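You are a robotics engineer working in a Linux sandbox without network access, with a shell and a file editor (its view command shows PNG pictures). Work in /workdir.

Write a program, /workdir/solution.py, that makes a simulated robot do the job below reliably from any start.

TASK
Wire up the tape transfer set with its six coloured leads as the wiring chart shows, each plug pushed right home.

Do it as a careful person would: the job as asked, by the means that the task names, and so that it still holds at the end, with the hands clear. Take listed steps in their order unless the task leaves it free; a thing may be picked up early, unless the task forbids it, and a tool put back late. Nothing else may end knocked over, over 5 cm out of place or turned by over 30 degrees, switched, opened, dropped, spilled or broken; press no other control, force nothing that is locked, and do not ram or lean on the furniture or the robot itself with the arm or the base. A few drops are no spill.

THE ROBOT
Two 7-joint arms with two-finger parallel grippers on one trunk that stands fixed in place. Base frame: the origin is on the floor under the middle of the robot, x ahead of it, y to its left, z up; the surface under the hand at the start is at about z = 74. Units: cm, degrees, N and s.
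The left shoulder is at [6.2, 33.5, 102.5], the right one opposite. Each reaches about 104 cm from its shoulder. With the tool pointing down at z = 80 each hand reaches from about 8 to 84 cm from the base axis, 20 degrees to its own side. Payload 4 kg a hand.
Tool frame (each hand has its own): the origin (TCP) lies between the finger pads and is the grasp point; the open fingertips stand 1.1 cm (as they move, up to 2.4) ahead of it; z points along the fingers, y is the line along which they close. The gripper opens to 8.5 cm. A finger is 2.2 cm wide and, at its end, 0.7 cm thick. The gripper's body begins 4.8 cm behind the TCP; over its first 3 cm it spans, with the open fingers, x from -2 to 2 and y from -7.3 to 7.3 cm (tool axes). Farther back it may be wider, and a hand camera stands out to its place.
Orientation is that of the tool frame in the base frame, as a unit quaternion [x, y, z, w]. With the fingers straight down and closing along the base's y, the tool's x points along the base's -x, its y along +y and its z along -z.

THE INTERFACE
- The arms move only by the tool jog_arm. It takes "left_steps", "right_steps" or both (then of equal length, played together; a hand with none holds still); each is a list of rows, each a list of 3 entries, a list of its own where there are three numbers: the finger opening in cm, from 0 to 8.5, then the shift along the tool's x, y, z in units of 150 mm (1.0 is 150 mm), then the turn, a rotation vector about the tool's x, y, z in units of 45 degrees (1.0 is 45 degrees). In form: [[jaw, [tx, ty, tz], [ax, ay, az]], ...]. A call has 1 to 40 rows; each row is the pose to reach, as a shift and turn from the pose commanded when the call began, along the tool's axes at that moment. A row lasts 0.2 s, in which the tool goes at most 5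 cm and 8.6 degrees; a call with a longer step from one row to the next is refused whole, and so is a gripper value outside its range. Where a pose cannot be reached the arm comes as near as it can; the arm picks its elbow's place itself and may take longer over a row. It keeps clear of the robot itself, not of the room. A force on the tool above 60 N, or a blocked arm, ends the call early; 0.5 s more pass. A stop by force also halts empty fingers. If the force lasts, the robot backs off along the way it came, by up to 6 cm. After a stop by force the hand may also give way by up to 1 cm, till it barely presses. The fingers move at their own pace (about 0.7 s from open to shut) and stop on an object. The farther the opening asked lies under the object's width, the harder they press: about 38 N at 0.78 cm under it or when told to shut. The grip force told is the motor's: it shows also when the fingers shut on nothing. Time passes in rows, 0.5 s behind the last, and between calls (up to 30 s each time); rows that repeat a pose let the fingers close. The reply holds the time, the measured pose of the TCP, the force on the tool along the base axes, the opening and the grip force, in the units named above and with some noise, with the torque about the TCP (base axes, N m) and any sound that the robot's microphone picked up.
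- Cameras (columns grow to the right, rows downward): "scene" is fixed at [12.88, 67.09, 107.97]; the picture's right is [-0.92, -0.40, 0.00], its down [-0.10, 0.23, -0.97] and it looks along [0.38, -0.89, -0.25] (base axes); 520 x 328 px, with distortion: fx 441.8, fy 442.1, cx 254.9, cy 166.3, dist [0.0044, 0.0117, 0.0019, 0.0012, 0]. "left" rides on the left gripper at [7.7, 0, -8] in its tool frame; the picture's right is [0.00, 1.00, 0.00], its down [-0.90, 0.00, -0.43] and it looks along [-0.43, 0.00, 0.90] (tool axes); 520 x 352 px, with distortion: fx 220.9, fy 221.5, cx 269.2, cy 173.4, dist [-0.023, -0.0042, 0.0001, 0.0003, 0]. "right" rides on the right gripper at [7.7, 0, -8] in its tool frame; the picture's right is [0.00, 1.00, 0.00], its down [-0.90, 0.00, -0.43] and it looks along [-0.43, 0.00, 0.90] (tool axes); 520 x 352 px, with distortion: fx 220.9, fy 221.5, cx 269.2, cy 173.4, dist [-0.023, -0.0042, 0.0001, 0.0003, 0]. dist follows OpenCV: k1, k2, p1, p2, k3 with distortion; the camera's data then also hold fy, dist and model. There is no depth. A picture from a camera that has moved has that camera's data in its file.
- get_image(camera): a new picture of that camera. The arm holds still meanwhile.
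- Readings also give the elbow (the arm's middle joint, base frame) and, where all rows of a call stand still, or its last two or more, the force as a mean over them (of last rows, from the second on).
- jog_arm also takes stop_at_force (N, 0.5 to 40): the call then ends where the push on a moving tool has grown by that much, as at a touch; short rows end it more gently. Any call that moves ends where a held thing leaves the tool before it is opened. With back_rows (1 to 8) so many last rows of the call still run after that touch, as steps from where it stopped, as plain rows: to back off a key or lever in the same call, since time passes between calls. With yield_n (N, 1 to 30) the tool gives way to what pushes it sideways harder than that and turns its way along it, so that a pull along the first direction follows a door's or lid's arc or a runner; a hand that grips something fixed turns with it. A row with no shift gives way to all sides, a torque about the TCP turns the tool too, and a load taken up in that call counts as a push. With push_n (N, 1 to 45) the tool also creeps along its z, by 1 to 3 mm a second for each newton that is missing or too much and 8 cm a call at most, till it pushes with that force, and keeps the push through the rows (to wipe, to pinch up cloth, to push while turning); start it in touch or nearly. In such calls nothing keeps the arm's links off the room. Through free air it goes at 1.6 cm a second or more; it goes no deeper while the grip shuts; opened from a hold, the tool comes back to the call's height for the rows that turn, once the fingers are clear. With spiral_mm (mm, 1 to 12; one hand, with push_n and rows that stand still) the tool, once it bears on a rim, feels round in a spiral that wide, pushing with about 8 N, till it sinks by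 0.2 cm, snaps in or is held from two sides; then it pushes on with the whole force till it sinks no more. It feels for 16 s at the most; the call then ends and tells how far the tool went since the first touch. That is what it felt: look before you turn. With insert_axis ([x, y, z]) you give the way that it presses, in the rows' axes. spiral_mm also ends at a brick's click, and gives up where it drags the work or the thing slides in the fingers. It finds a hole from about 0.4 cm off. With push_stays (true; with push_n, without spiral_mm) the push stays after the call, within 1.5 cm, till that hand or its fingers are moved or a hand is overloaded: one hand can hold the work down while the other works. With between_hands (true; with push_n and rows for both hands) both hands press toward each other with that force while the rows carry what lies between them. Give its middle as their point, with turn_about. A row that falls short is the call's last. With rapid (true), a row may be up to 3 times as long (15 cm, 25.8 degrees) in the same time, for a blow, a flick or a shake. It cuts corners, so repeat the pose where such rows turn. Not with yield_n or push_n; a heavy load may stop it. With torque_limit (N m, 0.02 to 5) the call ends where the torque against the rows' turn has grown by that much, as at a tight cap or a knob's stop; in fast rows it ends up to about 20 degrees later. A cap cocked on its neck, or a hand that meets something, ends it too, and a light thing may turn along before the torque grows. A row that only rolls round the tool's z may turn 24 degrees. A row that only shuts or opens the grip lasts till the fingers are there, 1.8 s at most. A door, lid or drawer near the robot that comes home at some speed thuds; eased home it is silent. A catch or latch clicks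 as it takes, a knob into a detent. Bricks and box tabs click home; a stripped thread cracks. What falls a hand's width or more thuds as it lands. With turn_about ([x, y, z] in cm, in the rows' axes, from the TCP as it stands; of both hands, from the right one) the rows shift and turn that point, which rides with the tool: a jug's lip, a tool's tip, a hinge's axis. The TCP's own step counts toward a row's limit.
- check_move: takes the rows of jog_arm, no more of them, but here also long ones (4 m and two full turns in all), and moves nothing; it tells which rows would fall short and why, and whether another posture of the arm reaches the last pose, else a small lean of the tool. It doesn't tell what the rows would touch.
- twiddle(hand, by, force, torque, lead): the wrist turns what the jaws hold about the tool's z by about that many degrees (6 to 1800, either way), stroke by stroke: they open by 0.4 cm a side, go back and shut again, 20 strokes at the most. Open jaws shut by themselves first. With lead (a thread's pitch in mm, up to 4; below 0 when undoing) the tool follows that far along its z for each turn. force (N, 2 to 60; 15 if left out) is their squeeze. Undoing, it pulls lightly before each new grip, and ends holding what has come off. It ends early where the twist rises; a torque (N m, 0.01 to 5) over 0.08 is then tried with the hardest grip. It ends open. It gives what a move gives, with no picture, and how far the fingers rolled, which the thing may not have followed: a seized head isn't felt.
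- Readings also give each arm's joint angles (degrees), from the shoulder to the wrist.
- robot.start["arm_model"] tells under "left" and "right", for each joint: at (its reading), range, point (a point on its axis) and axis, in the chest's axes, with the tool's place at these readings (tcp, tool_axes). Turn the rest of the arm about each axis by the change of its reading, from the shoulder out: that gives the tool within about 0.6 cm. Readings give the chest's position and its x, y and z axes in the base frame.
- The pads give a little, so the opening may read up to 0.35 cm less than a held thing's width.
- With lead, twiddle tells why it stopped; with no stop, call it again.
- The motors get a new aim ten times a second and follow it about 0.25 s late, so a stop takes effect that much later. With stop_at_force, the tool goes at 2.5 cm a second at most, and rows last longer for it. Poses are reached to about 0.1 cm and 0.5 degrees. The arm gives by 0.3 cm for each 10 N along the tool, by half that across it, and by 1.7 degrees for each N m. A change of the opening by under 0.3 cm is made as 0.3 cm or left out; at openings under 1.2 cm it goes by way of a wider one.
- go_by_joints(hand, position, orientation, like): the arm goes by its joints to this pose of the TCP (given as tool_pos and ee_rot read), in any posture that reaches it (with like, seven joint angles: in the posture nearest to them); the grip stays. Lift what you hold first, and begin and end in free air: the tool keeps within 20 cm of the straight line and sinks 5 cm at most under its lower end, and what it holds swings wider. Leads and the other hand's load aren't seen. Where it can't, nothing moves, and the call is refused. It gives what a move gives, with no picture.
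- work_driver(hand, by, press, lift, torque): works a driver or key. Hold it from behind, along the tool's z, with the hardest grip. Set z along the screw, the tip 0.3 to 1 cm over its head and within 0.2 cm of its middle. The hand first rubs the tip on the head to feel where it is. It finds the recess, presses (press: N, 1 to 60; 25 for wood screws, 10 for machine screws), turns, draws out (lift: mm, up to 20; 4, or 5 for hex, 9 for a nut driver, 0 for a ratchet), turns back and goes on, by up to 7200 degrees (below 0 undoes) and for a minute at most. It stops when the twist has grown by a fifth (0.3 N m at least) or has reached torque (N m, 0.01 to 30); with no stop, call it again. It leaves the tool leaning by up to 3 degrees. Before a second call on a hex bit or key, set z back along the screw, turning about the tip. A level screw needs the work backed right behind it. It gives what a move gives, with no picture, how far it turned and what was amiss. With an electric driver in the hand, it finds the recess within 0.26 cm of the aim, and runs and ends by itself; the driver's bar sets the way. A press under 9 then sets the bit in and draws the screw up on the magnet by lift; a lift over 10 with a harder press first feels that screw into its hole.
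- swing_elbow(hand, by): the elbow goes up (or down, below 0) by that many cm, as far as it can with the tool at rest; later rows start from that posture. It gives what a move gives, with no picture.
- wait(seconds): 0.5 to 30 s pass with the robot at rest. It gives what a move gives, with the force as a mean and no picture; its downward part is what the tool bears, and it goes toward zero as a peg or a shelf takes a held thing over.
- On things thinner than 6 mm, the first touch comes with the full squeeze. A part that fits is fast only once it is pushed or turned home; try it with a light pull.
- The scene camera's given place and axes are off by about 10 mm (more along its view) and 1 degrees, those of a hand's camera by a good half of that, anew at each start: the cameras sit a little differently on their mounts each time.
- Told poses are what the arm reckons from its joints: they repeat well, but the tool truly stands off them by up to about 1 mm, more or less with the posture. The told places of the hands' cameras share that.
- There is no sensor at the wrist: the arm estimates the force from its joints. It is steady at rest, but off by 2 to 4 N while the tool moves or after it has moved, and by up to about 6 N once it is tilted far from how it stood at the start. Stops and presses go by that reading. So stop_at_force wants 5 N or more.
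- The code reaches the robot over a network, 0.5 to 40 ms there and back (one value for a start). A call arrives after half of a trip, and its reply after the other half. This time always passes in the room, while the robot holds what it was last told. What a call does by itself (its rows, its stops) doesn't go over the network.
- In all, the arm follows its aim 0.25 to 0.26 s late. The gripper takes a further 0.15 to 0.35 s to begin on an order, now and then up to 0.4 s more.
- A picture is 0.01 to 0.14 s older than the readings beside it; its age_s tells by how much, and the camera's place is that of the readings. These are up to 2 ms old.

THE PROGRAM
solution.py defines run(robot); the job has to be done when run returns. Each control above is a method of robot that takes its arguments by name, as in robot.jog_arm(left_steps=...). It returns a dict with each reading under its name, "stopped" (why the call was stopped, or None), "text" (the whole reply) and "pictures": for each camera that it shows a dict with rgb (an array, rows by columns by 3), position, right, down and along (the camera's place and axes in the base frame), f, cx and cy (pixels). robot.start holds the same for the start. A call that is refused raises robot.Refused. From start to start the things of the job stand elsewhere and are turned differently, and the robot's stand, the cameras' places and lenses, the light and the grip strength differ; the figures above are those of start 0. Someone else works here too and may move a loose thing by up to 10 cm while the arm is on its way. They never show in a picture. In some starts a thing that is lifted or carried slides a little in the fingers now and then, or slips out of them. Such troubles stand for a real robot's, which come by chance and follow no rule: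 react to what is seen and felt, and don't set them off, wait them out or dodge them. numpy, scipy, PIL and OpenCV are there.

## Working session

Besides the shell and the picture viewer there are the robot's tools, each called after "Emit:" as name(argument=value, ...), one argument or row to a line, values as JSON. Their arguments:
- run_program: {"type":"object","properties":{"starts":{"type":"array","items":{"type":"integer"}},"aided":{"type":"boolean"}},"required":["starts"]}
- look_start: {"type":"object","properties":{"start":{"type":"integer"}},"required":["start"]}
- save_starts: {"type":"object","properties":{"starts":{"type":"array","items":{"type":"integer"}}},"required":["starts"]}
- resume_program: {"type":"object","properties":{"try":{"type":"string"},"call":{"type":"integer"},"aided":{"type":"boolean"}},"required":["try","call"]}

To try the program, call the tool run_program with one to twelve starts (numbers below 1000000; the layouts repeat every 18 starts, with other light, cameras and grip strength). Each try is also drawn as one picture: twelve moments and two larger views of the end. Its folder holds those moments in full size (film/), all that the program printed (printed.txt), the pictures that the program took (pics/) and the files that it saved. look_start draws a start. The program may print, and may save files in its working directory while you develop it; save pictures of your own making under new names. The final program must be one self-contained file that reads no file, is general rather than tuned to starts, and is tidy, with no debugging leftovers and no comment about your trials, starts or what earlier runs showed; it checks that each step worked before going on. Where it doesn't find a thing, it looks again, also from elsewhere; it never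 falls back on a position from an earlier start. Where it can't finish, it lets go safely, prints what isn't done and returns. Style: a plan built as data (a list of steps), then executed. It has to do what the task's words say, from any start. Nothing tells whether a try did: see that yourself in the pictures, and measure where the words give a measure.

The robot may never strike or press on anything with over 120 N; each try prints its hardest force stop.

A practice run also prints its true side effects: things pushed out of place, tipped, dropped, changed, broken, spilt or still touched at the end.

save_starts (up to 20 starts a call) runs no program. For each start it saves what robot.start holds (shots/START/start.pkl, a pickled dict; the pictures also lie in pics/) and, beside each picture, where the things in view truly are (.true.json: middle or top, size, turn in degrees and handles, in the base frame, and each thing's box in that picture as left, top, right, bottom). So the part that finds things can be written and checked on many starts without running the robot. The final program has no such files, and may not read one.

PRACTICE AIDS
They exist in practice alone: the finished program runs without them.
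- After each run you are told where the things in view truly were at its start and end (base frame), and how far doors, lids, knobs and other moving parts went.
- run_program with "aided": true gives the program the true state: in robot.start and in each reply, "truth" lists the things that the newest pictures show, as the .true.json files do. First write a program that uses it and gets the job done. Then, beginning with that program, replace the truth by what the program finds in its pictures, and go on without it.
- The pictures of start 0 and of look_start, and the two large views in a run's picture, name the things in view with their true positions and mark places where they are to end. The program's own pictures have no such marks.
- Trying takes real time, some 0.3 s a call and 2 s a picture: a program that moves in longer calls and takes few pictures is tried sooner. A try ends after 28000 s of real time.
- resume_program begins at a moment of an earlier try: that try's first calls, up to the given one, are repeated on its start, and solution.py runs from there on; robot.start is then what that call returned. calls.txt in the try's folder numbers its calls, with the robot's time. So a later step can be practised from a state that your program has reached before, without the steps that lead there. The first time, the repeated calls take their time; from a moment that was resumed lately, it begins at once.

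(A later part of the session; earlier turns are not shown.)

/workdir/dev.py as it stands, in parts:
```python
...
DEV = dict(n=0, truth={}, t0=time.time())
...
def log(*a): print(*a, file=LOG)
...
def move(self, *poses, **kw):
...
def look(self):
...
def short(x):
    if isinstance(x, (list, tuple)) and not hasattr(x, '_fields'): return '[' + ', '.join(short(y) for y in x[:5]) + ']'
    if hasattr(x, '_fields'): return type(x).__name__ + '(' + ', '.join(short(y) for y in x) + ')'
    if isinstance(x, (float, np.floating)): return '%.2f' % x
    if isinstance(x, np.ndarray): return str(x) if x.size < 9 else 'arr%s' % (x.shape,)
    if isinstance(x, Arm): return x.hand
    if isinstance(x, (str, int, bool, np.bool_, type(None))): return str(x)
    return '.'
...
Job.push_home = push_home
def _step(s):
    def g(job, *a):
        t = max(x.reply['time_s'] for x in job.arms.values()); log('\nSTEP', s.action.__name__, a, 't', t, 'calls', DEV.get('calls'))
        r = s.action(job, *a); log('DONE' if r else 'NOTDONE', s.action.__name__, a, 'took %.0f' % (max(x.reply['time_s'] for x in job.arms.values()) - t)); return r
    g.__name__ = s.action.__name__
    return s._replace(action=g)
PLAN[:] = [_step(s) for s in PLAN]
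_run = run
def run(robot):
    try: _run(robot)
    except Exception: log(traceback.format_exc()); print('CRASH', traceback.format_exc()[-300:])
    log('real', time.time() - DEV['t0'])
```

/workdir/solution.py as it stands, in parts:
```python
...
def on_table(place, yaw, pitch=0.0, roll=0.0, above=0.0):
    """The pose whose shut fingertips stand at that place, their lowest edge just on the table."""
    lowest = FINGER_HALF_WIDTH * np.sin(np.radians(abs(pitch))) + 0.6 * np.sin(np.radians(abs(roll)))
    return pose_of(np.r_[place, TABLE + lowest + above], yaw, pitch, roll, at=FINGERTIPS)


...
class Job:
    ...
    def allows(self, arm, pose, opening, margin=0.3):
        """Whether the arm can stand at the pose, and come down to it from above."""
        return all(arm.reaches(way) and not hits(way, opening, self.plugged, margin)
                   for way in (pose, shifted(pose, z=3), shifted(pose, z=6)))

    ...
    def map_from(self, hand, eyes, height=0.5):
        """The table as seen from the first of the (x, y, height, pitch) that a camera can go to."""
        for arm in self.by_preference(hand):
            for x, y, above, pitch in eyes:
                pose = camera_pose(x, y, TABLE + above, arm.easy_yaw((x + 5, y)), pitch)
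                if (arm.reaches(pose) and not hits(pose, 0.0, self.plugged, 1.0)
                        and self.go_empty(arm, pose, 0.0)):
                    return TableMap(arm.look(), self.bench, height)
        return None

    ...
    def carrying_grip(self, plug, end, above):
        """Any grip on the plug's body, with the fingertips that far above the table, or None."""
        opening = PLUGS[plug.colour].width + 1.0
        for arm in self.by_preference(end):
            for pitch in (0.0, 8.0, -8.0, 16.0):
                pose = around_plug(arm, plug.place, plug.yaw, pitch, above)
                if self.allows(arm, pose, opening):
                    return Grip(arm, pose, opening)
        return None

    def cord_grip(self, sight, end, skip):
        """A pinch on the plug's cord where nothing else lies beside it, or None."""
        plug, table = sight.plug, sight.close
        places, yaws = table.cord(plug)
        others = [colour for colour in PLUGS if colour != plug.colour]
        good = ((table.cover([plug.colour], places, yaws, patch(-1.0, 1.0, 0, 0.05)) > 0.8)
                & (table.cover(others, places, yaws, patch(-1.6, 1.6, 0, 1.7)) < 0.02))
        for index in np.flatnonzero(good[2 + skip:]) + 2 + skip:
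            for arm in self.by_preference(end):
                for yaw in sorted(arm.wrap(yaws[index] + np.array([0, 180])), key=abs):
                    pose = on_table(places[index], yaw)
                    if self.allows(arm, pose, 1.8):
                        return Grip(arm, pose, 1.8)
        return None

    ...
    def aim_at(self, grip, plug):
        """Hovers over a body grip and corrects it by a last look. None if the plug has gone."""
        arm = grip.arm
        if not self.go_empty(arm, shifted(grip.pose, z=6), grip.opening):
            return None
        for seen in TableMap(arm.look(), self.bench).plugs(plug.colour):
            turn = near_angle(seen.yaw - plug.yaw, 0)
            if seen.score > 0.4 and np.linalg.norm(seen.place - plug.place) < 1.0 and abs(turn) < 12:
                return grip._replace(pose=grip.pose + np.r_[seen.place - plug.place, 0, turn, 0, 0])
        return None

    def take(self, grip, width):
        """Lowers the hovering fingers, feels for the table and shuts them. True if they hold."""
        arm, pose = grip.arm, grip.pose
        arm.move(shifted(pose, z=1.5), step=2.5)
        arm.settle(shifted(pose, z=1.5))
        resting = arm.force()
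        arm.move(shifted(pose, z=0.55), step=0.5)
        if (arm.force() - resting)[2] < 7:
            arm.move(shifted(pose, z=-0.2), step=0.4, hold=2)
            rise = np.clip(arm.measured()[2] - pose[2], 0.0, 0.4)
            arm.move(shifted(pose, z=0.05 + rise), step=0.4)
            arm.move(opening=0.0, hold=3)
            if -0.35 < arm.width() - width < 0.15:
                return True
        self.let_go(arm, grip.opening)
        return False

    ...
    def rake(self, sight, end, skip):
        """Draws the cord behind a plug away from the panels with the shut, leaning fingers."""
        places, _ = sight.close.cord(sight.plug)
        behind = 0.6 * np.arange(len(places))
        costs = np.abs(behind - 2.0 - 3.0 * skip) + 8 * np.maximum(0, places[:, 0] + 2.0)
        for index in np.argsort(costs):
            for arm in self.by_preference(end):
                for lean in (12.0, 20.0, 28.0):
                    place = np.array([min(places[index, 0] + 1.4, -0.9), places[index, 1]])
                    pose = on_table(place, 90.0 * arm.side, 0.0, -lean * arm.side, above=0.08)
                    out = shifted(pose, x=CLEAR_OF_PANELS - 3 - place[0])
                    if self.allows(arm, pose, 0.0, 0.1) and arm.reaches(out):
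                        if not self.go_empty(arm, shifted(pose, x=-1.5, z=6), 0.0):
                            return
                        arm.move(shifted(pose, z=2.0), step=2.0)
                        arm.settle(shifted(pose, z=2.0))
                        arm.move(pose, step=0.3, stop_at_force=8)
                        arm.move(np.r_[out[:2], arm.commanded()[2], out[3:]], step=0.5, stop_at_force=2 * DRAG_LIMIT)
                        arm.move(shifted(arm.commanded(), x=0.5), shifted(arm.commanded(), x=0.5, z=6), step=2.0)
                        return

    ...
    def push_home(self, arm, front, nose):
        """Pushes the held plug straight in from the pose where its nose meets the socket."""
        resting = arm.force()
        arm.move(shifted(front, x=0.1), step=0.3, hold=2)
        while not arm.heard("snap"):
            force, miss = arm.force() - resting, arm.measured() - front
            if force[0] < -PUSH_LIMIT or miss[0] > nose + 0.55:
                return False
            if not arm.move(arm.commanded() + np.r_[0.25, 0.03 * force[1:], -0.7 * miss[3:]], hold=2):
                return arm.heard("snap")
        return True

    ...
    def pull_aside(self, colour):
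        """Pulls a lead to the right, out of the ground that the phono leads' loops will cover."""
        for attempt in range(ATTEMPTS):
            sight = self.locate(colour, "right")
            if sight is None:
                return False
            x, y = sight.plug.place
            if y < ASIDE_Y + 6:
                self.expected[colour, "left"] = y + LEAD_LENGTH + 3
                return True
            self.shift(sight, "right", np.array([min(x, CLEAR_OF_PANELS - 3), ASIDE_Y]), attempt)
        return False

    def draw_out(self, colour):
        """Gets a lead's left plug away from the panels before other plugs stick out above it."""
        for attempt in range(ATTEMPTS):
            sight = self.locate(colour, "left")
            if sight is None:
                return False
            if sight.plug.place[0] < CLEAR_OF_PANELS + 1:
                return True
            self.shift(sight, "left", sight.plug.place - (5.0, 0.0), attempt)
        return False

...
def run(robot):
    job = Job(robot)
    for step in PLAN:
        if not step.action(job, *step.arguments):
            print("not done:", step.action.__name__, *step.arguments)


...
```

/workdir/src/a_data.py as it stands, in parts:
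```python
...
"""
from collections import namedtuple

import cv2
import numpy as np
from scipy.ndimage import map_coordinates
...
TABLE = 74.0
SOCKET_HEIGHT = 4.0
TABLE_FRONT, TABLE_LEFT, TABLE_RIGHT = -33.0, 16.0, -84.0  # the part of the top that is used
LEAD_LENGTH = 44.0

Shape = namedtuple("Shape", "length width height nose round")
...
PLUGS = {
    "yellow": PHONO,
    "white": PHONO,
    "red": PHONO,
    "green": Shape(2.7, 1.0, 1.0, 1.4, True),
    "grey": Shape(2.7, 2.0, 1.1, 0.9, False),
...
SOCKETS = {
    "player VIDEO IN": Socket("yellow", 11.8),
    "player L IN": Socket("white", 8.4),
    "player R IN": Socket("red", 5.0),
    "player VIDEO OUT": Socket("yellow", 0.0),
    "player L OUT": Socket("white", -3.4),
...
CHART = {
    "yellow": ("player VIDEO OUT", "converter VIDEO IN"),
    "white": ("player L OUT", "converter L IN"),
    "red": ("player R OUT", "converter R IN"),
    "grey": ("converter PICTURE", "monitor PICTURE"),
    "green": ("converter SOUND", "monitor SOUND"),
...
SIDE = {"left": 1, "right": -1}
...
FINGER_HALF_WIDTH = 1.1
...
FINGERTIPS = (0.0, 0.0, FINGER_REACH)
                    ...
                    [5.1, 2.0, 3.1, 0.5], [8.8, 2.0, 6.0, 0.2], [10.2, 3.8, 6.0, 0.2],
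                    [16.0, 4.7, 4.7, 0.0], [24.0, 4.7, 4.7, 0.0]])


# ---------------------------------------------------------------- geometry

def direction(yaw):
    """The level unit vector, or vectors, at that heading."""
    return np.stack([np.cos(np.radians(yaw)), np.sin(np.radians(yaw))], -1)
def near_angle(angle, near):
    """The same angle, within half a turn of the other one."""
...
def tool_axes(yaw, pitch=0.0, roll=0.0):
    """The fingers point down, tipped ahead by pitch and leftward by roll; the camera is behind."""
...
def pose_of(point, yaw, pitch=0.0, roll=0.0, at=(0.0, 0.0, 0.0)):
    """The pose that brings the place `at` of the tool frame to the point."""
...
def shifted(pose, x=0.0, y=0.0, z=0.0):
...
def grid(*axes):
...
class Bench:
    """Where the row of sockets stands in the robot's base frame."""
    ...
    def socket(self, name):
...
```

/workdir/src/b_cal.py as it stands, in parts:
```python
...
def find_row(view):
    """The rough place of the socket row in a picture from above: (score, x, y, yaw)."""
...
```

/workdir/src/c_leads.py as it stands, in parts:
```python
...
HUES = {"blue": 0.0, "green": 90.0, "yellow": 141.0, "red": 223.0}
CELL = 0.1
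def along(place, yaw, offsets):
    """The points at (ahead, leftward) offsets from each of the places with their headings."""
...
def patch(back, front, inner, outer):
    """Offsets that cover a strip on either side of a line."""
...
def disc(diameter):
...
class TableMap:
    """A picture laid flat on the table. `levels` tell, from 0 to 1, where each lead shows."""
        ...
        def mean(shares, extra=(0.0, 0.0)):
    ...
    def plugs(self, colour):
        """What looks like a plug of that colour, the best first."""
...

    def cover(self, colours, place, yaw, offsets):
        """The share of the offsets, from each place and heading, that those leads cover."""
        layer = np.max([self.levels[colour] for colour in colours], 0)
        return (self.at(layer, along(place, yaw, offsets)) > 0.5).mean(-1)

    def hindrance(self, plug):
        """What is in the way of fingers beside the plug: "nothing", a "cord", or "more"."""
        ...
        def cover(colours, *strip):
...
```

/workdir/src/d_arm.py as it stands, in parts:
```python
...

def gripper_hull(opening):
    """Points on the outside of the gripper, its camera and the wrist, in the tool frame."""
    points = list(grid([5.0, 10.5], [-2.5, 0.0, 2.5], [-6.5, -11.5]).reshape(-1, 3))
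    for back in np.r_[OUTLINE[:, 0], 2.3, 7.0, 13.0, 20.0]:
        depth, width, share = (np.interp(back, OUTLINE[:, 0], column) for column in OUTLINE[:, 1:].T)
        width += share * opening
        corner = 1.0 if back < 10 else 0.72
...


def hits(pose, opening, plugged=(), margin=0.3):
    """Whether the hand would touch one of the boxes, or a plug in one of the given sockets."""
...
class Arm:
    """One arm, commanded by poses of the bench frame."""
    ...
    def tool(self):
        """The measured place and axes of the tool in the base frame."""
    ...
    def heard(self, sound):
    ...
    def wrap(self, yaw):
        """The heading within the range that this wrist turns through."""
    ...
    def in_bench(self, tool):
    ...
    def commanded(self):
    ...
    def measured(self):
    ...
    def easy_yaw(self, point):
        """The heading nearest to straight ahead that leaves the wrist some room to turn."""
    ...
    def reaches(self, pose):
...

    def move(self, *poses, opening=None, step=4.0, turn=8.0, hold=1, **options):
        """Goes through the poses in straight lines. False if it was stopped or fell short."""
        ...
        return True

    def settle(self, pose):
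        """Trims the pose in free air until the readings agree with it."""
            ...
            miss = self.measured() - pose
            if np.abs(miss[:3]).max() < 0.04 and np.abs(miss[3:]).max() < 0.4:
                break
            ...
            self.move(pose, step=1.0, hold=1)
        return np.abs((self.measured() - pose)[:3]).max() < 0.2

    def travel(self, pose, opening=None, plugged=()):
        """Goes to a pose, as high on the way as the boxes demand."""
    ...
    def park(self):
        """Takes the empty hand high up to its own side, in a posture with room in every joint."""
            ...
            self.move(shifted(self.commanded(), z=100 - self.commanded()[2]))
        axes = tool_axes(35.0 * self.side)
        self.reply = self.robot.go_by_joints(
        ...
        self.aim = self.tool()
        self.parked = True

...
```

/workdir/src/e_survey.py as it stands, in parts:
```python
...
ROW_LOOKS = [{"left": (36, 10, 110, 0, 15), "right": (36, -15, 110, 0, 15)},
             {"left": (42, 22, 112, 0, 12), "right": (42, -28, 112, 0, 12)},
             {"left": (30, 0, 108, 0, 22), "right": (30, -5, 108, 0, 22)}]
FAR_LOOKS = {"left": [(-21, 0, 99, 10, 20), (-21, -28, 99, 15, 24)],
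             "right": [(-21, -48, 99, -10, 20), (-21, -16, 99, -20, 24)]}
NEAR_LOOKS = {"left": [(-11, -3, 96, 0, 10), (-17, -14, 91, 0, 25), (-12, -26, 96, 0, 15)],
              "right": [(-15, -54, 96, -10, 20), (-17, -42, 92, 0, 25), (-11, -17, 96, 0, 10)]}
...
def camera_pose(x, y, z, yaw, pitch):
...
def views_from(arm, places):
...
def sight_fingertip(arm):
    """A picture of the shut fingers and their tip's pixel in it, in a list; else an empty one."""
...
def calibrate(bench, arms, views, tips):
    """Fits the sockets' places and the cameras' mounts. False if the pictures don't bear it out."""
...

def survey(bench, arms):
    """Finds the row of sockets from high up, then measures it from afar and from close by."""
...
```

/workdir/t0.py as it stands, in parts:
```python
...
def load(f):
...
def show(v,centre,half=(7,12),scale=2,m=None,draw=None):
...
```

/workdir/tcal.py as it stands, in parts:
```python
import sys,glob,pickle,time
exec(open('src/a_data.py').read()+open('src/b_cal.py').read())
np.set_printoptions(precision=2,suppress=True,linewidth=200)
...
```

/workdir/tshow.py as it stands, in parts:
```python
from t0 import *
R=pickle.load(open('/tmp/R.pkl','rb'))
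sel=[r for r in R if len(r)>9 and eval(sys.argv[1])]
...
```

View /workdir/v/m.png

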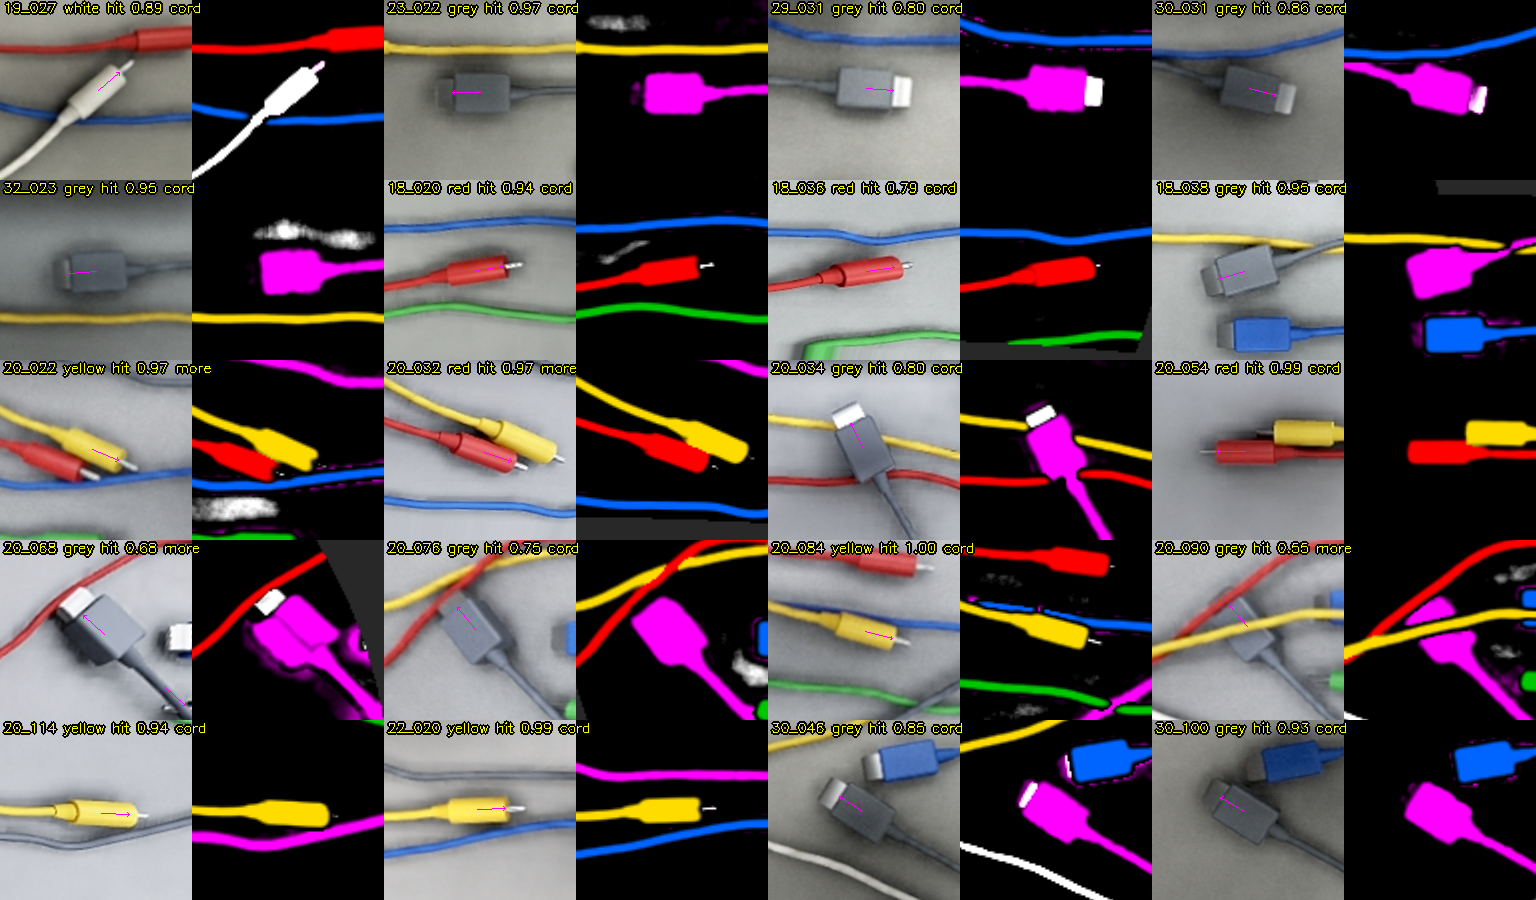

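```bash
cd /workdir && cat > /tmp/a.py <<'E'
exec(open('t0.py').read())
R=pickle.load(open('/tmp/R.pkl','rb'))
sel=[('blue','runs/013_start18/snap_085_map_from.pkl',np.array([-15.2,-27.9]))]
sel+=[(r[1],r[9],r[8]) for r in sorted([r for r in R if r[2]=='hit' and r[0]=='close' and r[10]=='nothing'],key=lambda r:r[3])[:11]]
ims=[]
for col,f,c in sel:
    v=load(f); m=TableMap(v,v.bench); p=min(m.plugs(col),key=lambda p:np.linalg.norm(p.place-c))
    im=show(v,c,(4.5,4.8),2,m=m,draw=lambda im,px,m:cv2.arrowedLine(im,px(p.place),px(p.place+1.4*direction(p.yaw)),(255,0,255),1))
    own=m.cover([col],p.place,p.yaw,patch(-1.1,1.1,0,PLUGS[col].width/2-.2))
    cv2.putText(im,'%s %.2f %s own %.2f'%(v.tag[:6],p.score,m.hindrance(p),own),(3,12),0,.45,(0,255,255),1); ims.append(im)
cv2.imwrite('v/m.png',np.vstack([np.hstack(ims[i:i+4]) for i in range(0,len(ims),4)]))
E
python /tmp/a.py
```

```text
(no output)
```

View /workdir/v/m.png

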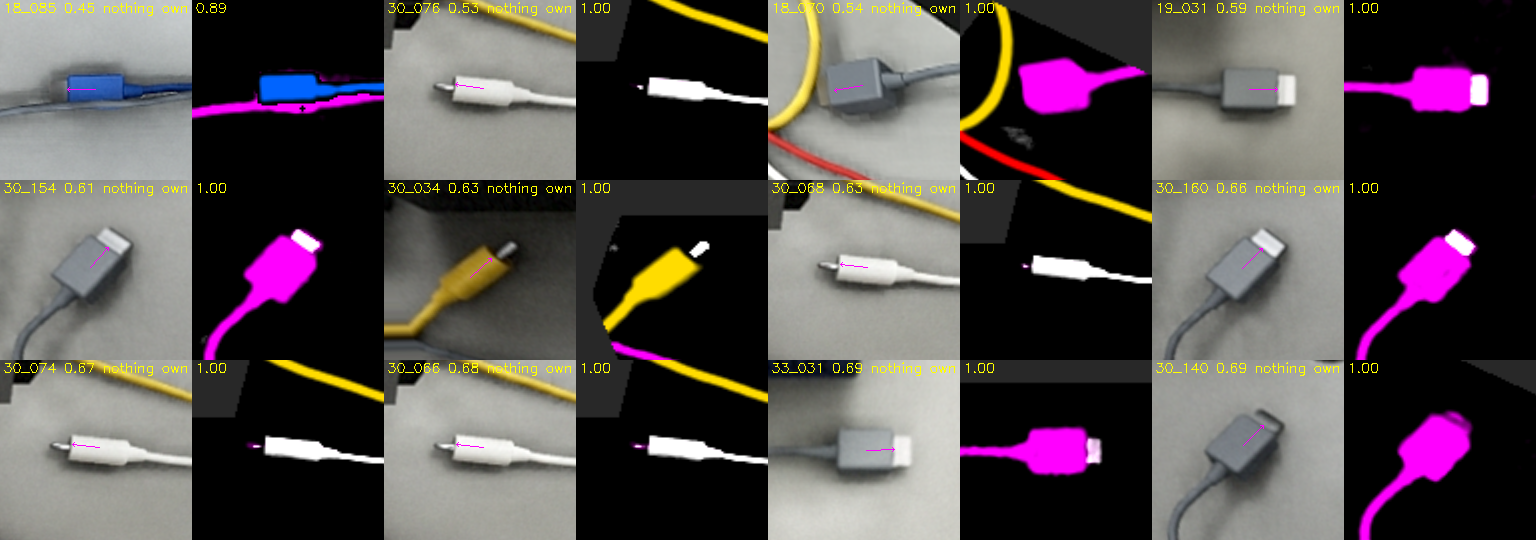

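```bash
cd /workdir && python - <<'E'
s=open('src/a_data.py').read()
s=s.replace('''                    [16.0, 4.7, 4.7, 0.0], [24.0, 4.7, 4.7, 0.0]])
''','''                    [16.0, 4.7, 4.7, 0.0], [24.0, 4.7, 4.7, 0.0]])
# What stands out from it, by x, y and z of the tool: the camera, the module above that,
# and a block on the opposite side.
ATTACHMENTS = [((5.0, 10.5), (-2.5, 0.0, 2.5), (-6.5, -11.5)),
               ((7.7,), (-4.6, 4.6), (-12.0, -15.0)),
               ((-5.35,), (-1.7, 1.7), (-6.7, -10.2))]
''')
s=s.replace("from collections import namedtuple\n","from collections import namedtuple\nfrom functools import lru_cache\nfrom itertools import groupby\n")
s=s.replace("LEAD_LENGTH = 44.0\n","LEAD_LENGTH, CORD_WIDTH = 44.0, 0.45\n")
open('src/a_data.py','w').write(s)

s=open('src/d_arm.py').read()
s=s.replace('''def gripper_hull(opening):''','''@lru_cache(maxsize=None)
def gripper_hull(opening):''')
s=s.replace('''    points = list(grid([5.0, 10.5], [-2.5, 0.0, 2.5], [-6.5, -11.5]).reshape(-1, 3))
''','''    points = [corner for part in ATTACHMENTS for corner in grid(*part).reshape(-1, 3)]
''')
s=s.replace("step=4.0, turn=8.0, hold=1","step=4.0, turn=7.5, hold=1")
s=s.replace("< 0.04 and","< 0.055 and")
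s=s.replace("        return np.abs((self.measured() - pose)[:3]).max() < 0.2\n","")
old=s[s.index("        axes = tool_axes(35.0 * self.side)"):s.index("        self.parked = True")]
new='''        position, axes = np.array([38.0, 43.0 * self.side, 107.0]), tool_axes(35.0 * self.side)
        try:
            self.reply = self.robot.go_by_joints(
                hand=self.hand, position=list(position), like=[-17, 15, 0, 90, 0, 75, 160],
                orientation=list(Rotation.from_matrix(axes).as_quat()))
            self.aim = self.tool()
        except self.robot.Refused:
            self.move(self.in_bench((position, axes)))
'''
s=s.replace(old,new)
open('src/d_arm.py','w').write(s)

s=open('src/c_leads.py').read()
old=s[s.index("    def cover(self"):]
new='''    def solid(self, colours, diameter=0.3):
        """Where those leads lie, without what is narrower than the diameter."""
        return np.float32(np.max([cv2.morphologyEx(np.uint8(self.levels[colour] > 0.5), cv2.MORPH_OPEN,
                                                   disc(diameter)) for colour in colours], 0))

    def cover(self, layer, places, yaws, *strip):
        """The share of a strip, from each place and heading, that the layer covers."""
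        return self.at(layer, along(places, yaws, patch(*strip))).mean(-1)

    def hindrance(self, plug):
        """What is in the way of fingers beside the plug: "nothing", a "cord", or "more"."""
        shape, others = PLUGS[plug.colour], set(PLUGS) - {plug.colour}
        half = shape.width / 2

        def cover(layer, *strip):
            return self.cover(layer, plug.place, plug.yaw, *strip)

        if (plug.score < 0.45 or cover(self.solid(others), -1.1, 1.1, 0, half - 0.15) > 0.05
                or cover(self.solid(others, 0.9), -1.5, 0.9, half + 0.3, half + 1.2) > 0.04):
            return "more"
        if (cover(self.solid(PLUGS), -1.5, 0.9, half + 0.5, half + 1.2) > 0.03
                or cover(self.solid(others), -2.0, 1.1, 0, half + 0.5) > 0.02
                or cover(self.solid(others & set(HUES)), 1.1, 1.4 + shape.nose, 0, half) > 0.05):
            return "cord"
        return "nothing"

    def room(self, plug):
        """How far each cell is from any lead, the plug and the cord just behind it left out."""
        own = np.uint8(self.solid([plug.colour]))
        for place in (plug.place, *self.cord(plug, 14.0)[0]):
            cv2.circle(own, np.int32((place - self.CORNER)[::-1] / CELL).tolist(), int(2.4 / CELL), 0, -1)
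        free = np.uint8(own + self.solid(set(PLUGS) - {plug.colour}) == 0)
        return CELL * cv2.distanceTransform(free, cv2.DIST_L2, 5)
'''
s=s.replace(old,new)
open('src/c_leads.py','w').write(s)
E
cat > src/f_job.py <<'E'


# ---------------------------------------------------------------- the job

# A grip: the arm, its pose with the fingers down around the thing, how far they open for it,
# and the thing's width.
Grip = namedtuple("Grip", "arm pose opening width")
# A lead's left or right end as found, with a wide and a close map of the table around its plug.
Sight = namedtuple("Sight", "plug end wide close")

GRIP_BACK = 0.3  # the fingertips take a plug this far behind the middle of its body
PITCHES = (8.0, 12.0, 16.0, 20.0, 24.0, 28.0)
CLEAR_OF_PANELS = -9.0
ASIDE_Y = -76.0
PUSH_LIMIT = 32.0
DRAG_LIMIT = 12.0
LOOKOUTS = [(-19.0, 33.0, -2.0), (-25.0, 26.0, -10.0), (-11.0, 23.0, -2.0)]  # x, height, pitch
CLOSE_LOOKS = [(0, 20, -12), (3, 20, -5), (6, 20, 0), (9, 20, 5), (12, 20, 10), (-4, 20, -25),
               (-6, 26, -30), (6, 28, 0)]  # how far back from the thing, height, pitch


def socket_of(colour, end):
    return CHART[colour][end == "right"]


def on_table(place, yaw, pitch=0.0, roll=0.0, above=0.0):
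    """The pose whose shut fingertips stand at that place, their lowest edge just on the table."""
    lowest = np.sin(np.radians(np.abs([pitch, roll]))) @ (FINGER_HALF_WIDTH, 0.6)
    return pose_of(np.r_[place, TABLE + lowest + above], yaw, pitch, roll, at=FINGERTIPS)


def grip_on(arm, plug, pitch, above=0.0):
    width = PLUGS[plug.colour].width
    place = plug.place - GRIP_BACK * direction(plug.yaw)
    return Grip(arm, on_table(place, arm.wrap(plug.yaw), pitch, above=above), width + 1.0, width)


def holds(grip):
    return -0.35 < grip.arm.width() - grip.width < 0.15


class Job:
    def __init__(self, robot):
        self.bench = Bench()
        self.arms = {hand: Arm(robot, self.bench, hand) for hand in SIDE}
        self.plugged = set()
        self.expected = {}  # (colour, end): the y at which that plug is to be looked for first

    # ------------------------------------------------------------ choosing and moving arms

    def by_preference(self, hand):
        return sorted(self.arms.values(), key=lambda arm: arm.hand != hand)

    def allows(self, arm, pose, opening, margin=0.3):
        """Whether the arm can stand at the pose, and come down to it from above."""
        return all(arm.reaches(way) and not hits(way, opening, self.plugged, margin)
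                   for way in (pose, shifted(pose, z=3), shifted(pose, z=6)))

    def go(self, arm, pose, opening):
        """Brings an empty hand to a pose; if it gets stuck, once more from its parking posture."""
        for other in self.arms.values():
            if other is not arm:
                other.park()
        if arm.travel(pose, opening, self.plugged):
            return True
        arm.park()
        return arm.travel(pose, opening, self.plugged)

    # ------------------------------------------------------------ looking

    def map_from(self, hand, eyes, height=0.5):
        """The table as seen from the first of the (x, y, height, pitch) that a camera can go to."""
        for arm in self.by_preference(hand):
            for x, y, above, pitch in eyes:
                pose = camera_pose(x, y, TABLE + above, arm.easy_yaw((x + 5, y)), pitch)
                if (arm.reaches(pose) and not hits(pose, 0.0, self.plugged, 1.0)
                        and self.go(arm, pose, 0.0)):
                    return TableMap(arm.look(), self.bench, height)
        return None

    def loose_plugs(self, table, colour, end=None):
        """The plugs in a map that stick in no socket and could be at that end of their lead."""
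        if table is None:
            return []
        stuck = [self.bench.socket(name) - (1.4, 0, 0) for name in self.plugged & set(CHART[colour])]
        shadows = [table.eye + (at - table.eye) * (table.eye[2] - table.z) / (table.eye[2] - at[2])
                   for at in stuck]
        return [plug for plug in table.plugs(colour)
                if all(np.linalg.norm(plug.place - shadow[:2]) > 3.0 for shadow in shadows)
                and (stuck or end is None or SIDE[end] * direction(plug.yaw)[1] > -0.3)]

    def sightings(self, colour, end):
        """Looks from one place after the other; yields the close looks that each one leads to."""
        expected = self.expected[colour, end]
        spots = [(x, y, height, pitch) for y in expected + np.array([0, -22, 22, -44, 44, -66, 66])
                 for x, height, pitch in LOOKOUTS if TABLE_RIGHT + 6 < y < TABLE_LEFT]
        spots.sort(key=lambda spot: abs(spot[1] - expected) + 1.2 * abs(spot[2] - LOOKOUTS[0][1]))
        checked = []
        for count, spot in enumerate(spots):
            wide = self.map_from(end, [spot])
            for guess in self.loose_plugs(wide, colour, end if count < 4 else None)[:2]:
                if guess.score < 0.25 or sum(np.linalg.norm(guess.place - at) < 2 for at in checked) > count // 3:
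                    continue
                checked.append(guess.place)
                x, y = guess.place - 2 * direction(guess.yaw)
                close = self.map_from(end, [(x - back, y, *rest) for back, *rest in CLOSE_LOOKS])
                for plug in self.loose_plugs(close, colour, end if count < 4 else None):
                    if np.linalg.norm(plug.place - guess.place) < 12:
                        yield count, Sight(plug, end, wide, close)

    def locate(self, colour, end):
        """The loose plug at a lead's end: the first that is plain to see, else the likeliest."""
        best = None
        for count, sight in self.sightings(colour, end):
            if best is None or sight.plug.score > best.plug.score:
                best = sight
            if best.plug.score > 0.55 - 0.03 * count:
                break
        if best:
            self.expected[colour, end] = best.plug.place[1]
        return best

    # ------------------------------------------------------------ planning grips

    def socket_pose(self, colour, end, pitch, gap=0.0):
        """The pose that holds a plug, taken with that pitch, its nose that far off the socket."""
        shape = PLUGS[colour]
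        x, y, _ = self.bench.socket(socket_of(colour, end))
        x -= shape.length / 2 + shape.nose + GRIP_BACK + gap
        return on_table((x, y), 0.0, pitch, above=SOCKET_HEIGHT - shape.height / 2)

    def plugging_grip(self, plug, end):
        """A grip on the plug's body from which it can go into its socket, or None."""
        for arm in self.by_preference(end):
            for pitch in PITCHES:
                grip = grip_on(arm, plug, pitch)
                home = self.socket_pose(plug.colour, end, pitch, -PLUGS[plug.colour].nose - 0.3)
                if (abs(grip.pose[3]) < 170 and arm.reaches(shifted(home, x=1, z=3))
                        and not hits(home, grip.opening, margin=0.0)
                        and self.allows(arm, grip.pose, grip.opening)):
                    return grip
        return None

    def carrying_grip(self, plug, end, above):
        """Any grip on the plug's body, with the fingertips that far above the table, or None."""
        grips = (grip_on(arm, plug, pitch, above)
                 for arm in self.by_preference(end) for pitch in (0.0, 8.0, -8.0, 16.0))
        return next((grip for grip in grips if self.allows(*grip[:3])), None)

    def cord_grip(self, sight, skip):
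        """A pinch on the plug's cord where nothing else lies beside it, or None."""
        plug, table = sight.plug, sight.close
        places, yaws = table.cord(plug, 24.0 if plug.place[0] < CLEAR_OF_PANELS else 8.0)
        own, others = table.levels[plug.colour], table.solid(set(PLUGS) - {plug.colour})
        good = np.flatnonzero((table.cover(own, places, yaws, -1.0, 1.0, 0, 0.05) > 0.75)
                              & (table.cover(others, places, yaws, -1.5, 1.5, 0, 1.5) < 0.02))
        grips = (Grip(arm, on_table(places[index], yaw), 1.5, CORD_WIDTH)
                 for index in sorted(good, key=lambda index: abs(index - 2 - skip))
                 for arm in self.by_preference(sight.end)
                 for yaw in sorted(arm.wrap(yaws[index] + np.array([0, 180])), key=abs))
        return next((grip for grip in grips if self.allows(*grip[:3])), None)

    def laying_pose(self, sight, grip, wanted):
        """The pose that lays the gripped plug down near the wanted place, with room to take it."""
        plug, table, arm = sight.plug, sight.wide, grip.arm
        tries = grid(np.arange(-28.0, CLEAR_OF_PANELS - 0.9), wanted[1] + np.arange(-12.0, 13.0),
                     np.arange(-90, 91, 15.0)).reshape(-1, 3)
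        places, turns = tries[:, :2], tries[:, 2]
        yaws = plug.yaw + turns
        pull = places - table.cord(plug, 16.0)[0][-1]
        bend = np.abs(near_angle(yaws - np.degrees(np.arctan2(pull[:, 1], pull[:, 0])), 0))
        room = table.at(table.room(plug), along(places, yaws, patch(-2.5, 2.0, 0, 0))).min(-1)
        lack = np.maximum(0, PLUGS[plug.colour].width / 2 + 2.6 - room)
        costs = (np.linalg.norm(places - wanted, axis=1) + 8 * lack ** 2 + 0.1 * bend
                 + 0.5 * np.maximum(0, (plug.place - places) @ direction(plug.yaw))
                 + 20 * (np.linalg.norm(places - plug.place, axis=1) < 2.5)
                 + 10 * (1 - table.at(table.seen, places)))
        usable = (places[:, 1] > ASIDE_Y - 2.5) & (places[:, 1] < TABLE_LEFT - 5)
        for name in self.plugged & set(CHART[plug.colour]):
            span = places - 2.3 * direction(yaws) - self.bench.socket(name)[:2] + (4.0, 0.0)
            usable &= np.linalg.norm(span, axis=1) < LEAD_LENGTH - 6
        held = (grip.pose[:2] - plug.place) @ direction(plug.yaw + np.array([0, 90])).T
        for index in np.flatnonzero(usable)[np.argsort(costs[usable])][:600]:
            pose = grip.pose + np.r_[0, 0, 0, turns[index], 0, 0]
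            pose[:2] = along(places[index], yaws[index], held[None])[0]
            if (-60 < arm.side * pose[3] < 280 and self.allows(arm, pose, grip.opening) and all(
                    self.plugging_grip(plug._replace(place=places[index] + (x, 0), yaw=yaws[index]), sight.end)
                    for x in (-1.0, 1.0))):
                return pose
        return None

    # ------------------------------------------------------------ taking and laying down

    def aim_at(self, grip, plug):
        """Hovers over a body grip and corrects it by a last look. None if the plug has gone."""
        if not self.go(grip.arm, shifted(grip.pose, z=6), grip.opening):
            return None
        for seen in TableMap(grip.arm.look(), self.bench).plugs(plug.colour):
            way, turn = seen.place - plug.place, near_angle(seen.yaw - plug.yaw, 0)
            if seen.score > 0.35 and np.linalg.norm(way) < 1.0 and abs(turn) < 12:
                return grip._replace(pose=grip.pose + np.r_[way, 0, turn, 0, 0])
        return None

    def take(self, grip):
        """Lowers the hovering fingers, feels for the table and shuts them. True if they hold."""
        arm, pose = grip.arm, grip.pose
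        arm.move(shifted(pose, z=1.5), step=2.5)
        arm.settle(shifted(pose, z=1.5))
        resting = arm.force()
        arm.move(shifted(pose, z=0.55), step=0.5)
        if (arm.force() - resting)[2] < 7:
            arm.move(shifted(pose, z=-0.2), step=0.4, hold=2)
            rise = np.clip(arm.measured()[2] - pose[2], 0.0, 0.4)
            arm.move(shifted(pose, z=0.05 + rise), step=0.4)
            arm.move(opening=0.0, hold=3)
            if holds(grip):
                return True
        self.let_go(arm, grip.opening)
        return False

    def let_go(self, arm, opening):
        """Opens the fingers and lifts them; a cord that comes up between them is shed."""
        arm.move(opening=opening, hold=2)
        arm.move(shifted(arm.commanded(), z=6), step=2.0, hold=0)
        arm.move(opening=0.0, hold=2)
        if arm.width() > 0.12:
            arm.move(opening=4.0, hold=2)
            arm.move(shifted(arm.commanded(), z=6), step=2.0)

    def lay_down(self, grip):
        """Lowers what the fingers hold where they are, and lets go of it."""
        below = grip.arm.commanded()
        below[2] = grip.pose[2] + 0.15
        if grip.arm.width() > 0.12:
            grip.arm.move(below, step=1.0, stop_at_force=DRAG_LIMIT)
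        self.let_go(grip.arm, grip.opening)

    def rake(self, sight, skip):
        """Draws the cord behind a plug away from the panels with the shut, leaning fingers."""
        places, _ = sight.close.cord(sight.plug)
        costs = np.abs(np.arange(len(places)) - 3 - skip) + 13 * np.maximum(0, places[:, 0] + 2.0)
        starts = ((arm, on_table((min(x + 1.4, -0.9), y), 90.0 * arm.side, 0.0, -lean * arm.side, 0.08))
                  for x, y in places[np.argsort(costs)]
                  for arm in self.by_preference(sight.end) for lean in (12.0, 20.0, 28.0))
        for arm, pose in starts:
            way = min(CLEAR_OF_PANELS - 4 - pose[0], -3.0)
            if self.allows(arm, pose, 0.0, 0.1) and arm.reaches(shifted(pose, x=way)):
                if self.go(arm, shifted(pose, x=-1.5, z=6), 0.0):
                    arm.move(shifted(pose, z=2.0), step=2.0)
                    arm.settle(shifted(pose, z=2.0))
                    arm.move(pose, step=0.3, stop_at_force=8)
                    arm.move(shifted(arm.commanded(), x=way), step=0.5, stop_at_force=DRAG_LIMIT)
                    back = shifted(arm.commanded(), x=0.5)
                    arm.move(back, shifted(back, z=6), step=2.0)
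                return

    def shift(self, sight, wanted, attempt):
        """Moves a plug to a free spot near the wanted one; later attempts go other ways about it."""
        plug, skip = sight.plug, 4 * (attempt // 4)
        hindrance = sight.close.hindrance(plug)
        body = self.carrying_grip(plug, sight.end, 0.0 if hindrance == "nothing" else CORD_WIDTH)
        cord = self.cord_grip(sight, skip)
        grip = (body or cord) if (hindrance == "more") == (attempt % 4 == 3) else (cord or body)
        if attempt == 0 and (hindrance == "more" or body is None):
            return
        target = grip and self.laying_pose(sight, grip, wanted)
        if target is None:
            self.rake(sight, skip + 4 * (attempt % 2 == 0))
            return
        if grip is body:
            grip = self.aim_at(grip, plug)
        elif not self.go(grip.arm, shifted(grip.pose, z=6), grip.opening):
            return
        if grip and self.take(grip):
            lifted = shifted(grip.arm.commanded(), z=2.5)
            outward = np.clip(target[0] - lifted[0], -3.0, 0.0)
            grip.arm.move(lifted, shifted(lifted, x=outward), shifted(target, z=2.5),
                          step=0.5, turn=4.0, stop_at_force=DRAG_LIMIT)
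            self.expected[plug.colour, sight.end] = grip.arm.commanded()[1]
            self.lay_down(grip)

    # ------------------------------------------------------------ plugging in

    def push_home(self, arm, front, nose):
        """Pushes the held plug straight in from the pose where its nose meets the socket."""
        resting = arm.force()
        arm.move(shifted(front, x=0.1), step=0.3, hold=2)
        while not arm.heard("snap"):
            force, miss = arm.force() - resting, arm.measured() - front
            if force[0] < -PUSH_LIMIT or miss[0] > nose + 0.55:
                return False
            if not arm.move(arm.commanded() + np.r_[0.25, 0.03 * force[1:], -0.7 * miss[3:]], hold=2):
                return arm.heard("snap")
        return True

    def plug_with(self, grip, colour, end):
        """Carries the held plug to its socket and pushes it home, or else back to where it lay."""
        arm, start = grip.arm, grip.arm.commanded()
        front = shifted(self.socket_pose(colour, end, grip.pose[4]), z=arm.measured()[2] - grip.pose[2])
        before = shifted(front, x=-9.0, z=2.4)
        lifted = shifted(start, *(-direction(start[3])), z=4.0)
        turned = np.r_[min(0.7 * start[0] + 0.3 * before[0], before[0]),
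                       0.7 * start[1] + 0.3 * before[1], before[2:]]
        ways = [lifted, np.r_[min(lifted[0], CLEAR_OF_PANELS), lifted[1], before[2], lifted[3:]],
                turned, before, shifted(front, x=-1.0, z=2.2)]
        if arm.move(*ways, step=2.0, turn=6.0) and arm.move(shifted(front, x=-0.5), step=1.0):
            arm.settle(shifted(front, x=-0.5))
            if holds(grip) and self.push_home(arm, front, PLUGS[colour].nose):
                arm.move(arm.measured(), step=0.5)
                self.plugged.add(socket_of(colour, end))
                self.let_go(arm, grip.opening - 0.2)
                return True
            arm.move(shifted(front, x=-1.0), step=0.4)
            if holds(grip):
                arm.move(*ways[::-1], shifted(start, z=2.0), step=2.0, turn=6.0)
        self.expected[colour, end] = arm.commanded()[1]
        self.lay_down(grip)
        return False

    # ------------------------------------------------------------ the steps of the plan
    # Each makes one attempt and tells whether its aim is reached.

    def find_sockets(self, attempt):
        for colour, sockets in CHART.items():
            middle = np.mean([SOCKETS[name].y for name in sockets]) / 2 - 14
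            self.expected.update({(colour, end): middle + 20 * side for end, side in SIDE.items()})
        self.clear_hands(attempt)
        return survey(self.bench, self.arms, ROW_LOOKS[attempt % len(ROW_LOOKS)])

    def pull_aside(self, attempt, colour):
        """Pulls a lead to the right, out of the ground that the phono leads' loops will cover."""
        sight = self.locate(colour, "right")
        if sight is None:
            return False
        x, y = sight.plug.place
        if y < ASIDE_Y + 5:
            self.expected[colour, "left"] = y + LEAD_LENGTH + 3
            return True
        self.shift(sight, np.array([min(x, CLEAR_OF_PANELS - 3), ASIDE_Y]), attempt)
        return False

    def draw_out(self, attempt, colour):
        """Gets a lead's left plug away from the panels before other plugs stick out above it."""
        sight = self.locate(colour, "left")
        if sight is None:
            return False
        if sight.plug.place[0] < CLEAR_OF_PANELS + 1:
            return True
        self.shift(sight, sight.plug.place - (5.0, 0.0), attempt)
        return False

    def plug_in(self, attempt, colour, end):
        """Takes a plug that lies free and pushes it home; one that doesn't is moved first."""
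        if socket_of(colour, end) in self.plugged:
            return True
        sight = self.locate(colour, end)
        if sight is None:
            return False
        grip = self.plugging_grip(sight.plug, end)
        if grip and (sight.close.hindrance(sight.plug) == "nothing" or attempt % 5 == 4):
            grip = self.aim_at(grip, sight.plug)
            return bool(grip) and self.take(grip) and self.plug_with(grip, colour, end)
        if attempt > 0:
            self.shift(sight, sight.plug.place, attempt)
        return False

    def clear_hands(self, attempt):
        for arm in sorted(self.arms.values(), key=lambda arm: arm.side * arm.commanded()[1]):
            arm.park()
        return True


# ---------------------------------------------------------------- the plan

# The steps of one stage may be done in any order; those that need no untangling go first.
Step = namedtuple("Step", "stage action arguments")
PHONO_LEADS, OTHER_LEADS = ("red", "white", "yellow"), ("grey", "blue", "green")
PLAN = [
    Step("survey", Job.find_sockets, ()),
    *[Step("make room", Job.pull_aside, (colour,)) for colour in OTHER_LEADS],
    *[Step("free the phono plugs", Job.draw_out, (colour,)) for colour in PHONO_LEADS],
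    *[Step("player", Job.plug_in, (colour, "left")) for colour in PHONO_LEADS],
    *[Step("converter inputs", Job.plug_in, (colour, "right")) for colour in PHONO_LEADS[::-1]],
    *[Step("free the other plugs", Job.draw_out, (colour,)) for colour in OTHER_LEADS],
    *[Step("converter outputs", Job.plug_in, (colour, "left")) for colour in ("blue", "green", "grey")],
    *[Step("monitor and drive", Job.plug_in, (colour, "right")) for colour in ("grey", "green", "blue")],
    Step("finish", Job.clear_hands, ()),
]
ROUNDS = [(0,), (1, 2, 3), (4, 5, 6), (7, 8, 9)]  # the attempts that a step gets in a row


def run(robot):
    job = Job(robot)
    for stage, steps in groupby(PLAN, key=lambda step: step.stage):
        pending = list(steps)
        for attempts in ROUNDS:
            pending = [step for step in pending
                       if not any(step.action(job, attempt, *step.arguments) for attempt in attempts)]
        for step in pending:
            print("not done:", step.action.__name__, *step.arguments)
        if pending and stage == "survey":
            return
E
python - <<'E'
s=open('/workdir/src/e_survey.py').read()
old=s[s.index("def survey("):]
new='''def survey(bench, arms, row_looks):
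    """Finds the row of sockets from high up, then measures it from afar and from close by."""
    bench.place(0.0, 0.0, 0.0)
    rows, views, tips = [], [], []
    for arm in arms.values():
        arm.mount[:] = 0
        rows += [find_row(view) for view in views_from(arm, [row_looks[arm.hand]])]
        arm.park()
    if not rows or max(rows)[0] < 2.0:
        return False
    bench.place(*max(rows)[1:])
    for looks in (FAR_LOOKS, NEAR_LOOKS):
        for arm in arms.values():
            tips += sight_fingertip(arm) if looks is FAR_LOOKS else []
            views += views_from(arm, looks[arm.hand])
            arm.park()
        if not calibrate(bench, arms, views, tips):
            return False
    return True
'''
open('/workdir/src/e_survey.py','w').write(s.replace(old,new))
s=open('/workdir/dev.py').read()
old=s[s.index("def _step(s):"):s.index("PLAN[:] =")]
new='''def _step(s):
    def g(job, n, *a):
        DEV['job'] = job
        t = max(x.reply['time_s'] for x in job.arms.values()); log('\\nSTEP', s.action.__name__, *a, 'n=%d' % n, 't', t)
        r = s.action(job, n, *a); log('DONE' if r else 'AGAIN', s.action.__name__, *a, n, 'took %.0f' % (max(x.reply['time_s'] for x in job.arms.values()) - t)); return r
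    g.__name__ = s.action.__name__
    return s._replace(action=g)
def check_looks(job, n):
    for y, hand in ((-3.4, 'left'), (-16, 'left'), (-27.5, 'right'), (-43, 'right'), (-56, 'right')):
        DEV['tag'] = 'check'; job.map_from(hand, [(-10, y, 26, -5), (-13, y, 26, 0)]); DEV['tag'] = None
    return True
PLAN.insert(len(PLAN) - 1, Step('check', check_looks, ()))
'''
s=s.replace(old,new)
s=s.replace("    if isinstance(x, Arm): return x.hand\n","    if isinstance(x, Arm): return x.hand\n")
s=s.replace("    if hasattr(x, '_fields'): return","    if isinstance(x, Sight): return short(x.plug)\n    if hasattr(x, '_fields'): return")
open('/workdir/dev.py','w').write(s)
E
cat > sum.sh <<'E'
#!/bin/bash
# sum.sh run 'step regex' : compact log of some steps
awk -v pat="$2" '/^STEP/{p=($0 ~ pat)} p' runs/$1/out.txt | grep -v "^$\|^    [lr] \(travel\|park\|settle\|let_go\|take\|push_home\|lay_down\|shift\|plug_with\|rake\)  \|loose_plugs\|^ < \(shift\|plug_with\|rake\)\|^>> locate\|^AGAIN\|^DONE\|plugging_grip.*, 0.00)" | sed -e 's/  */ /g; s/^ \(hindrance\|plugging_grip\|carrying_grip\|cord_grip\|laying_pose\|aim_at\|take\|push_home\|< locate\) .* -> / \1 /; s/^>> \([a-z_]*\).*/ \U\1/; s/\(\.[0-9]\)[0-9]/\1/g; s/Grip(\(.\)[a-z]*, \(\[[^]]*\]\)[^)]*)/\1\2/; s/_grip//' | tr '\n' '|' | sed -e 's/| LOOK \([0-9]*\) [a-z_]*/ #\1/g; s/| /; /g' | tr '|' '\n' | awk '{print substr($0,1,'${3:-600}')}'
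E
./build.sh dev.py; python tfind.py 'runs/012*/snap*clo*' 'runs/013*18/snap*' | grep close | cut -c1-150; python - <<'E'
import pickle,collections
R=pickle.load(open('/tmp/R.pkl','rb')); print(collections.Counter((r[1],r[10]) for r in R if r[2]=='hit' and r[0]=='close'))
E
```

```text
1231 solution.py
close yellow 27 miss 0 sc [0.85 0.87 0.95 0.99] mean [-0.01  0.02 13.54] sd [ 0.08  0.08 67.76] false [] 0
close white 25 miss 0 sc [0.77 0.81 0.84 0.91] mean [0.03 0.02 0.63] sd [0.07 0.11 1.05] false [0.39] 0
close red 27 miss 0 sc [0.74 0.78 0.81 0.99] mean [0.02 0.   0.15] sd [0.1  0.1  0.86] false [] 0
close green 32 miss 0 sc [0.78 0.93 0.97 0.98] mean [-0.2  0.  -0.1] sd [0.13 0.1  0.96] false [0.34 0.3  0.26] 0
close grey 27 miss 0 sc [0.54 0.58 0.71 0.94] mean [0.07 0.   0.04] sd [0.09 0.08 0.99] false [] 0
Counter({('green', 'nothing'): 25, ('white', 'nothing'): 23, ('red', 'nothing'): 21, ('yellow', 'nothing'): 18, ('grey', 'nothing'): 17, ('yellow', 'cord'): 9, ('grey', 'cord'): 9, ('green', 'cord'): 7, ('red', 'cord'): 6, ('white', 'cord'): 2, ('grey', 'more'): 1})
```

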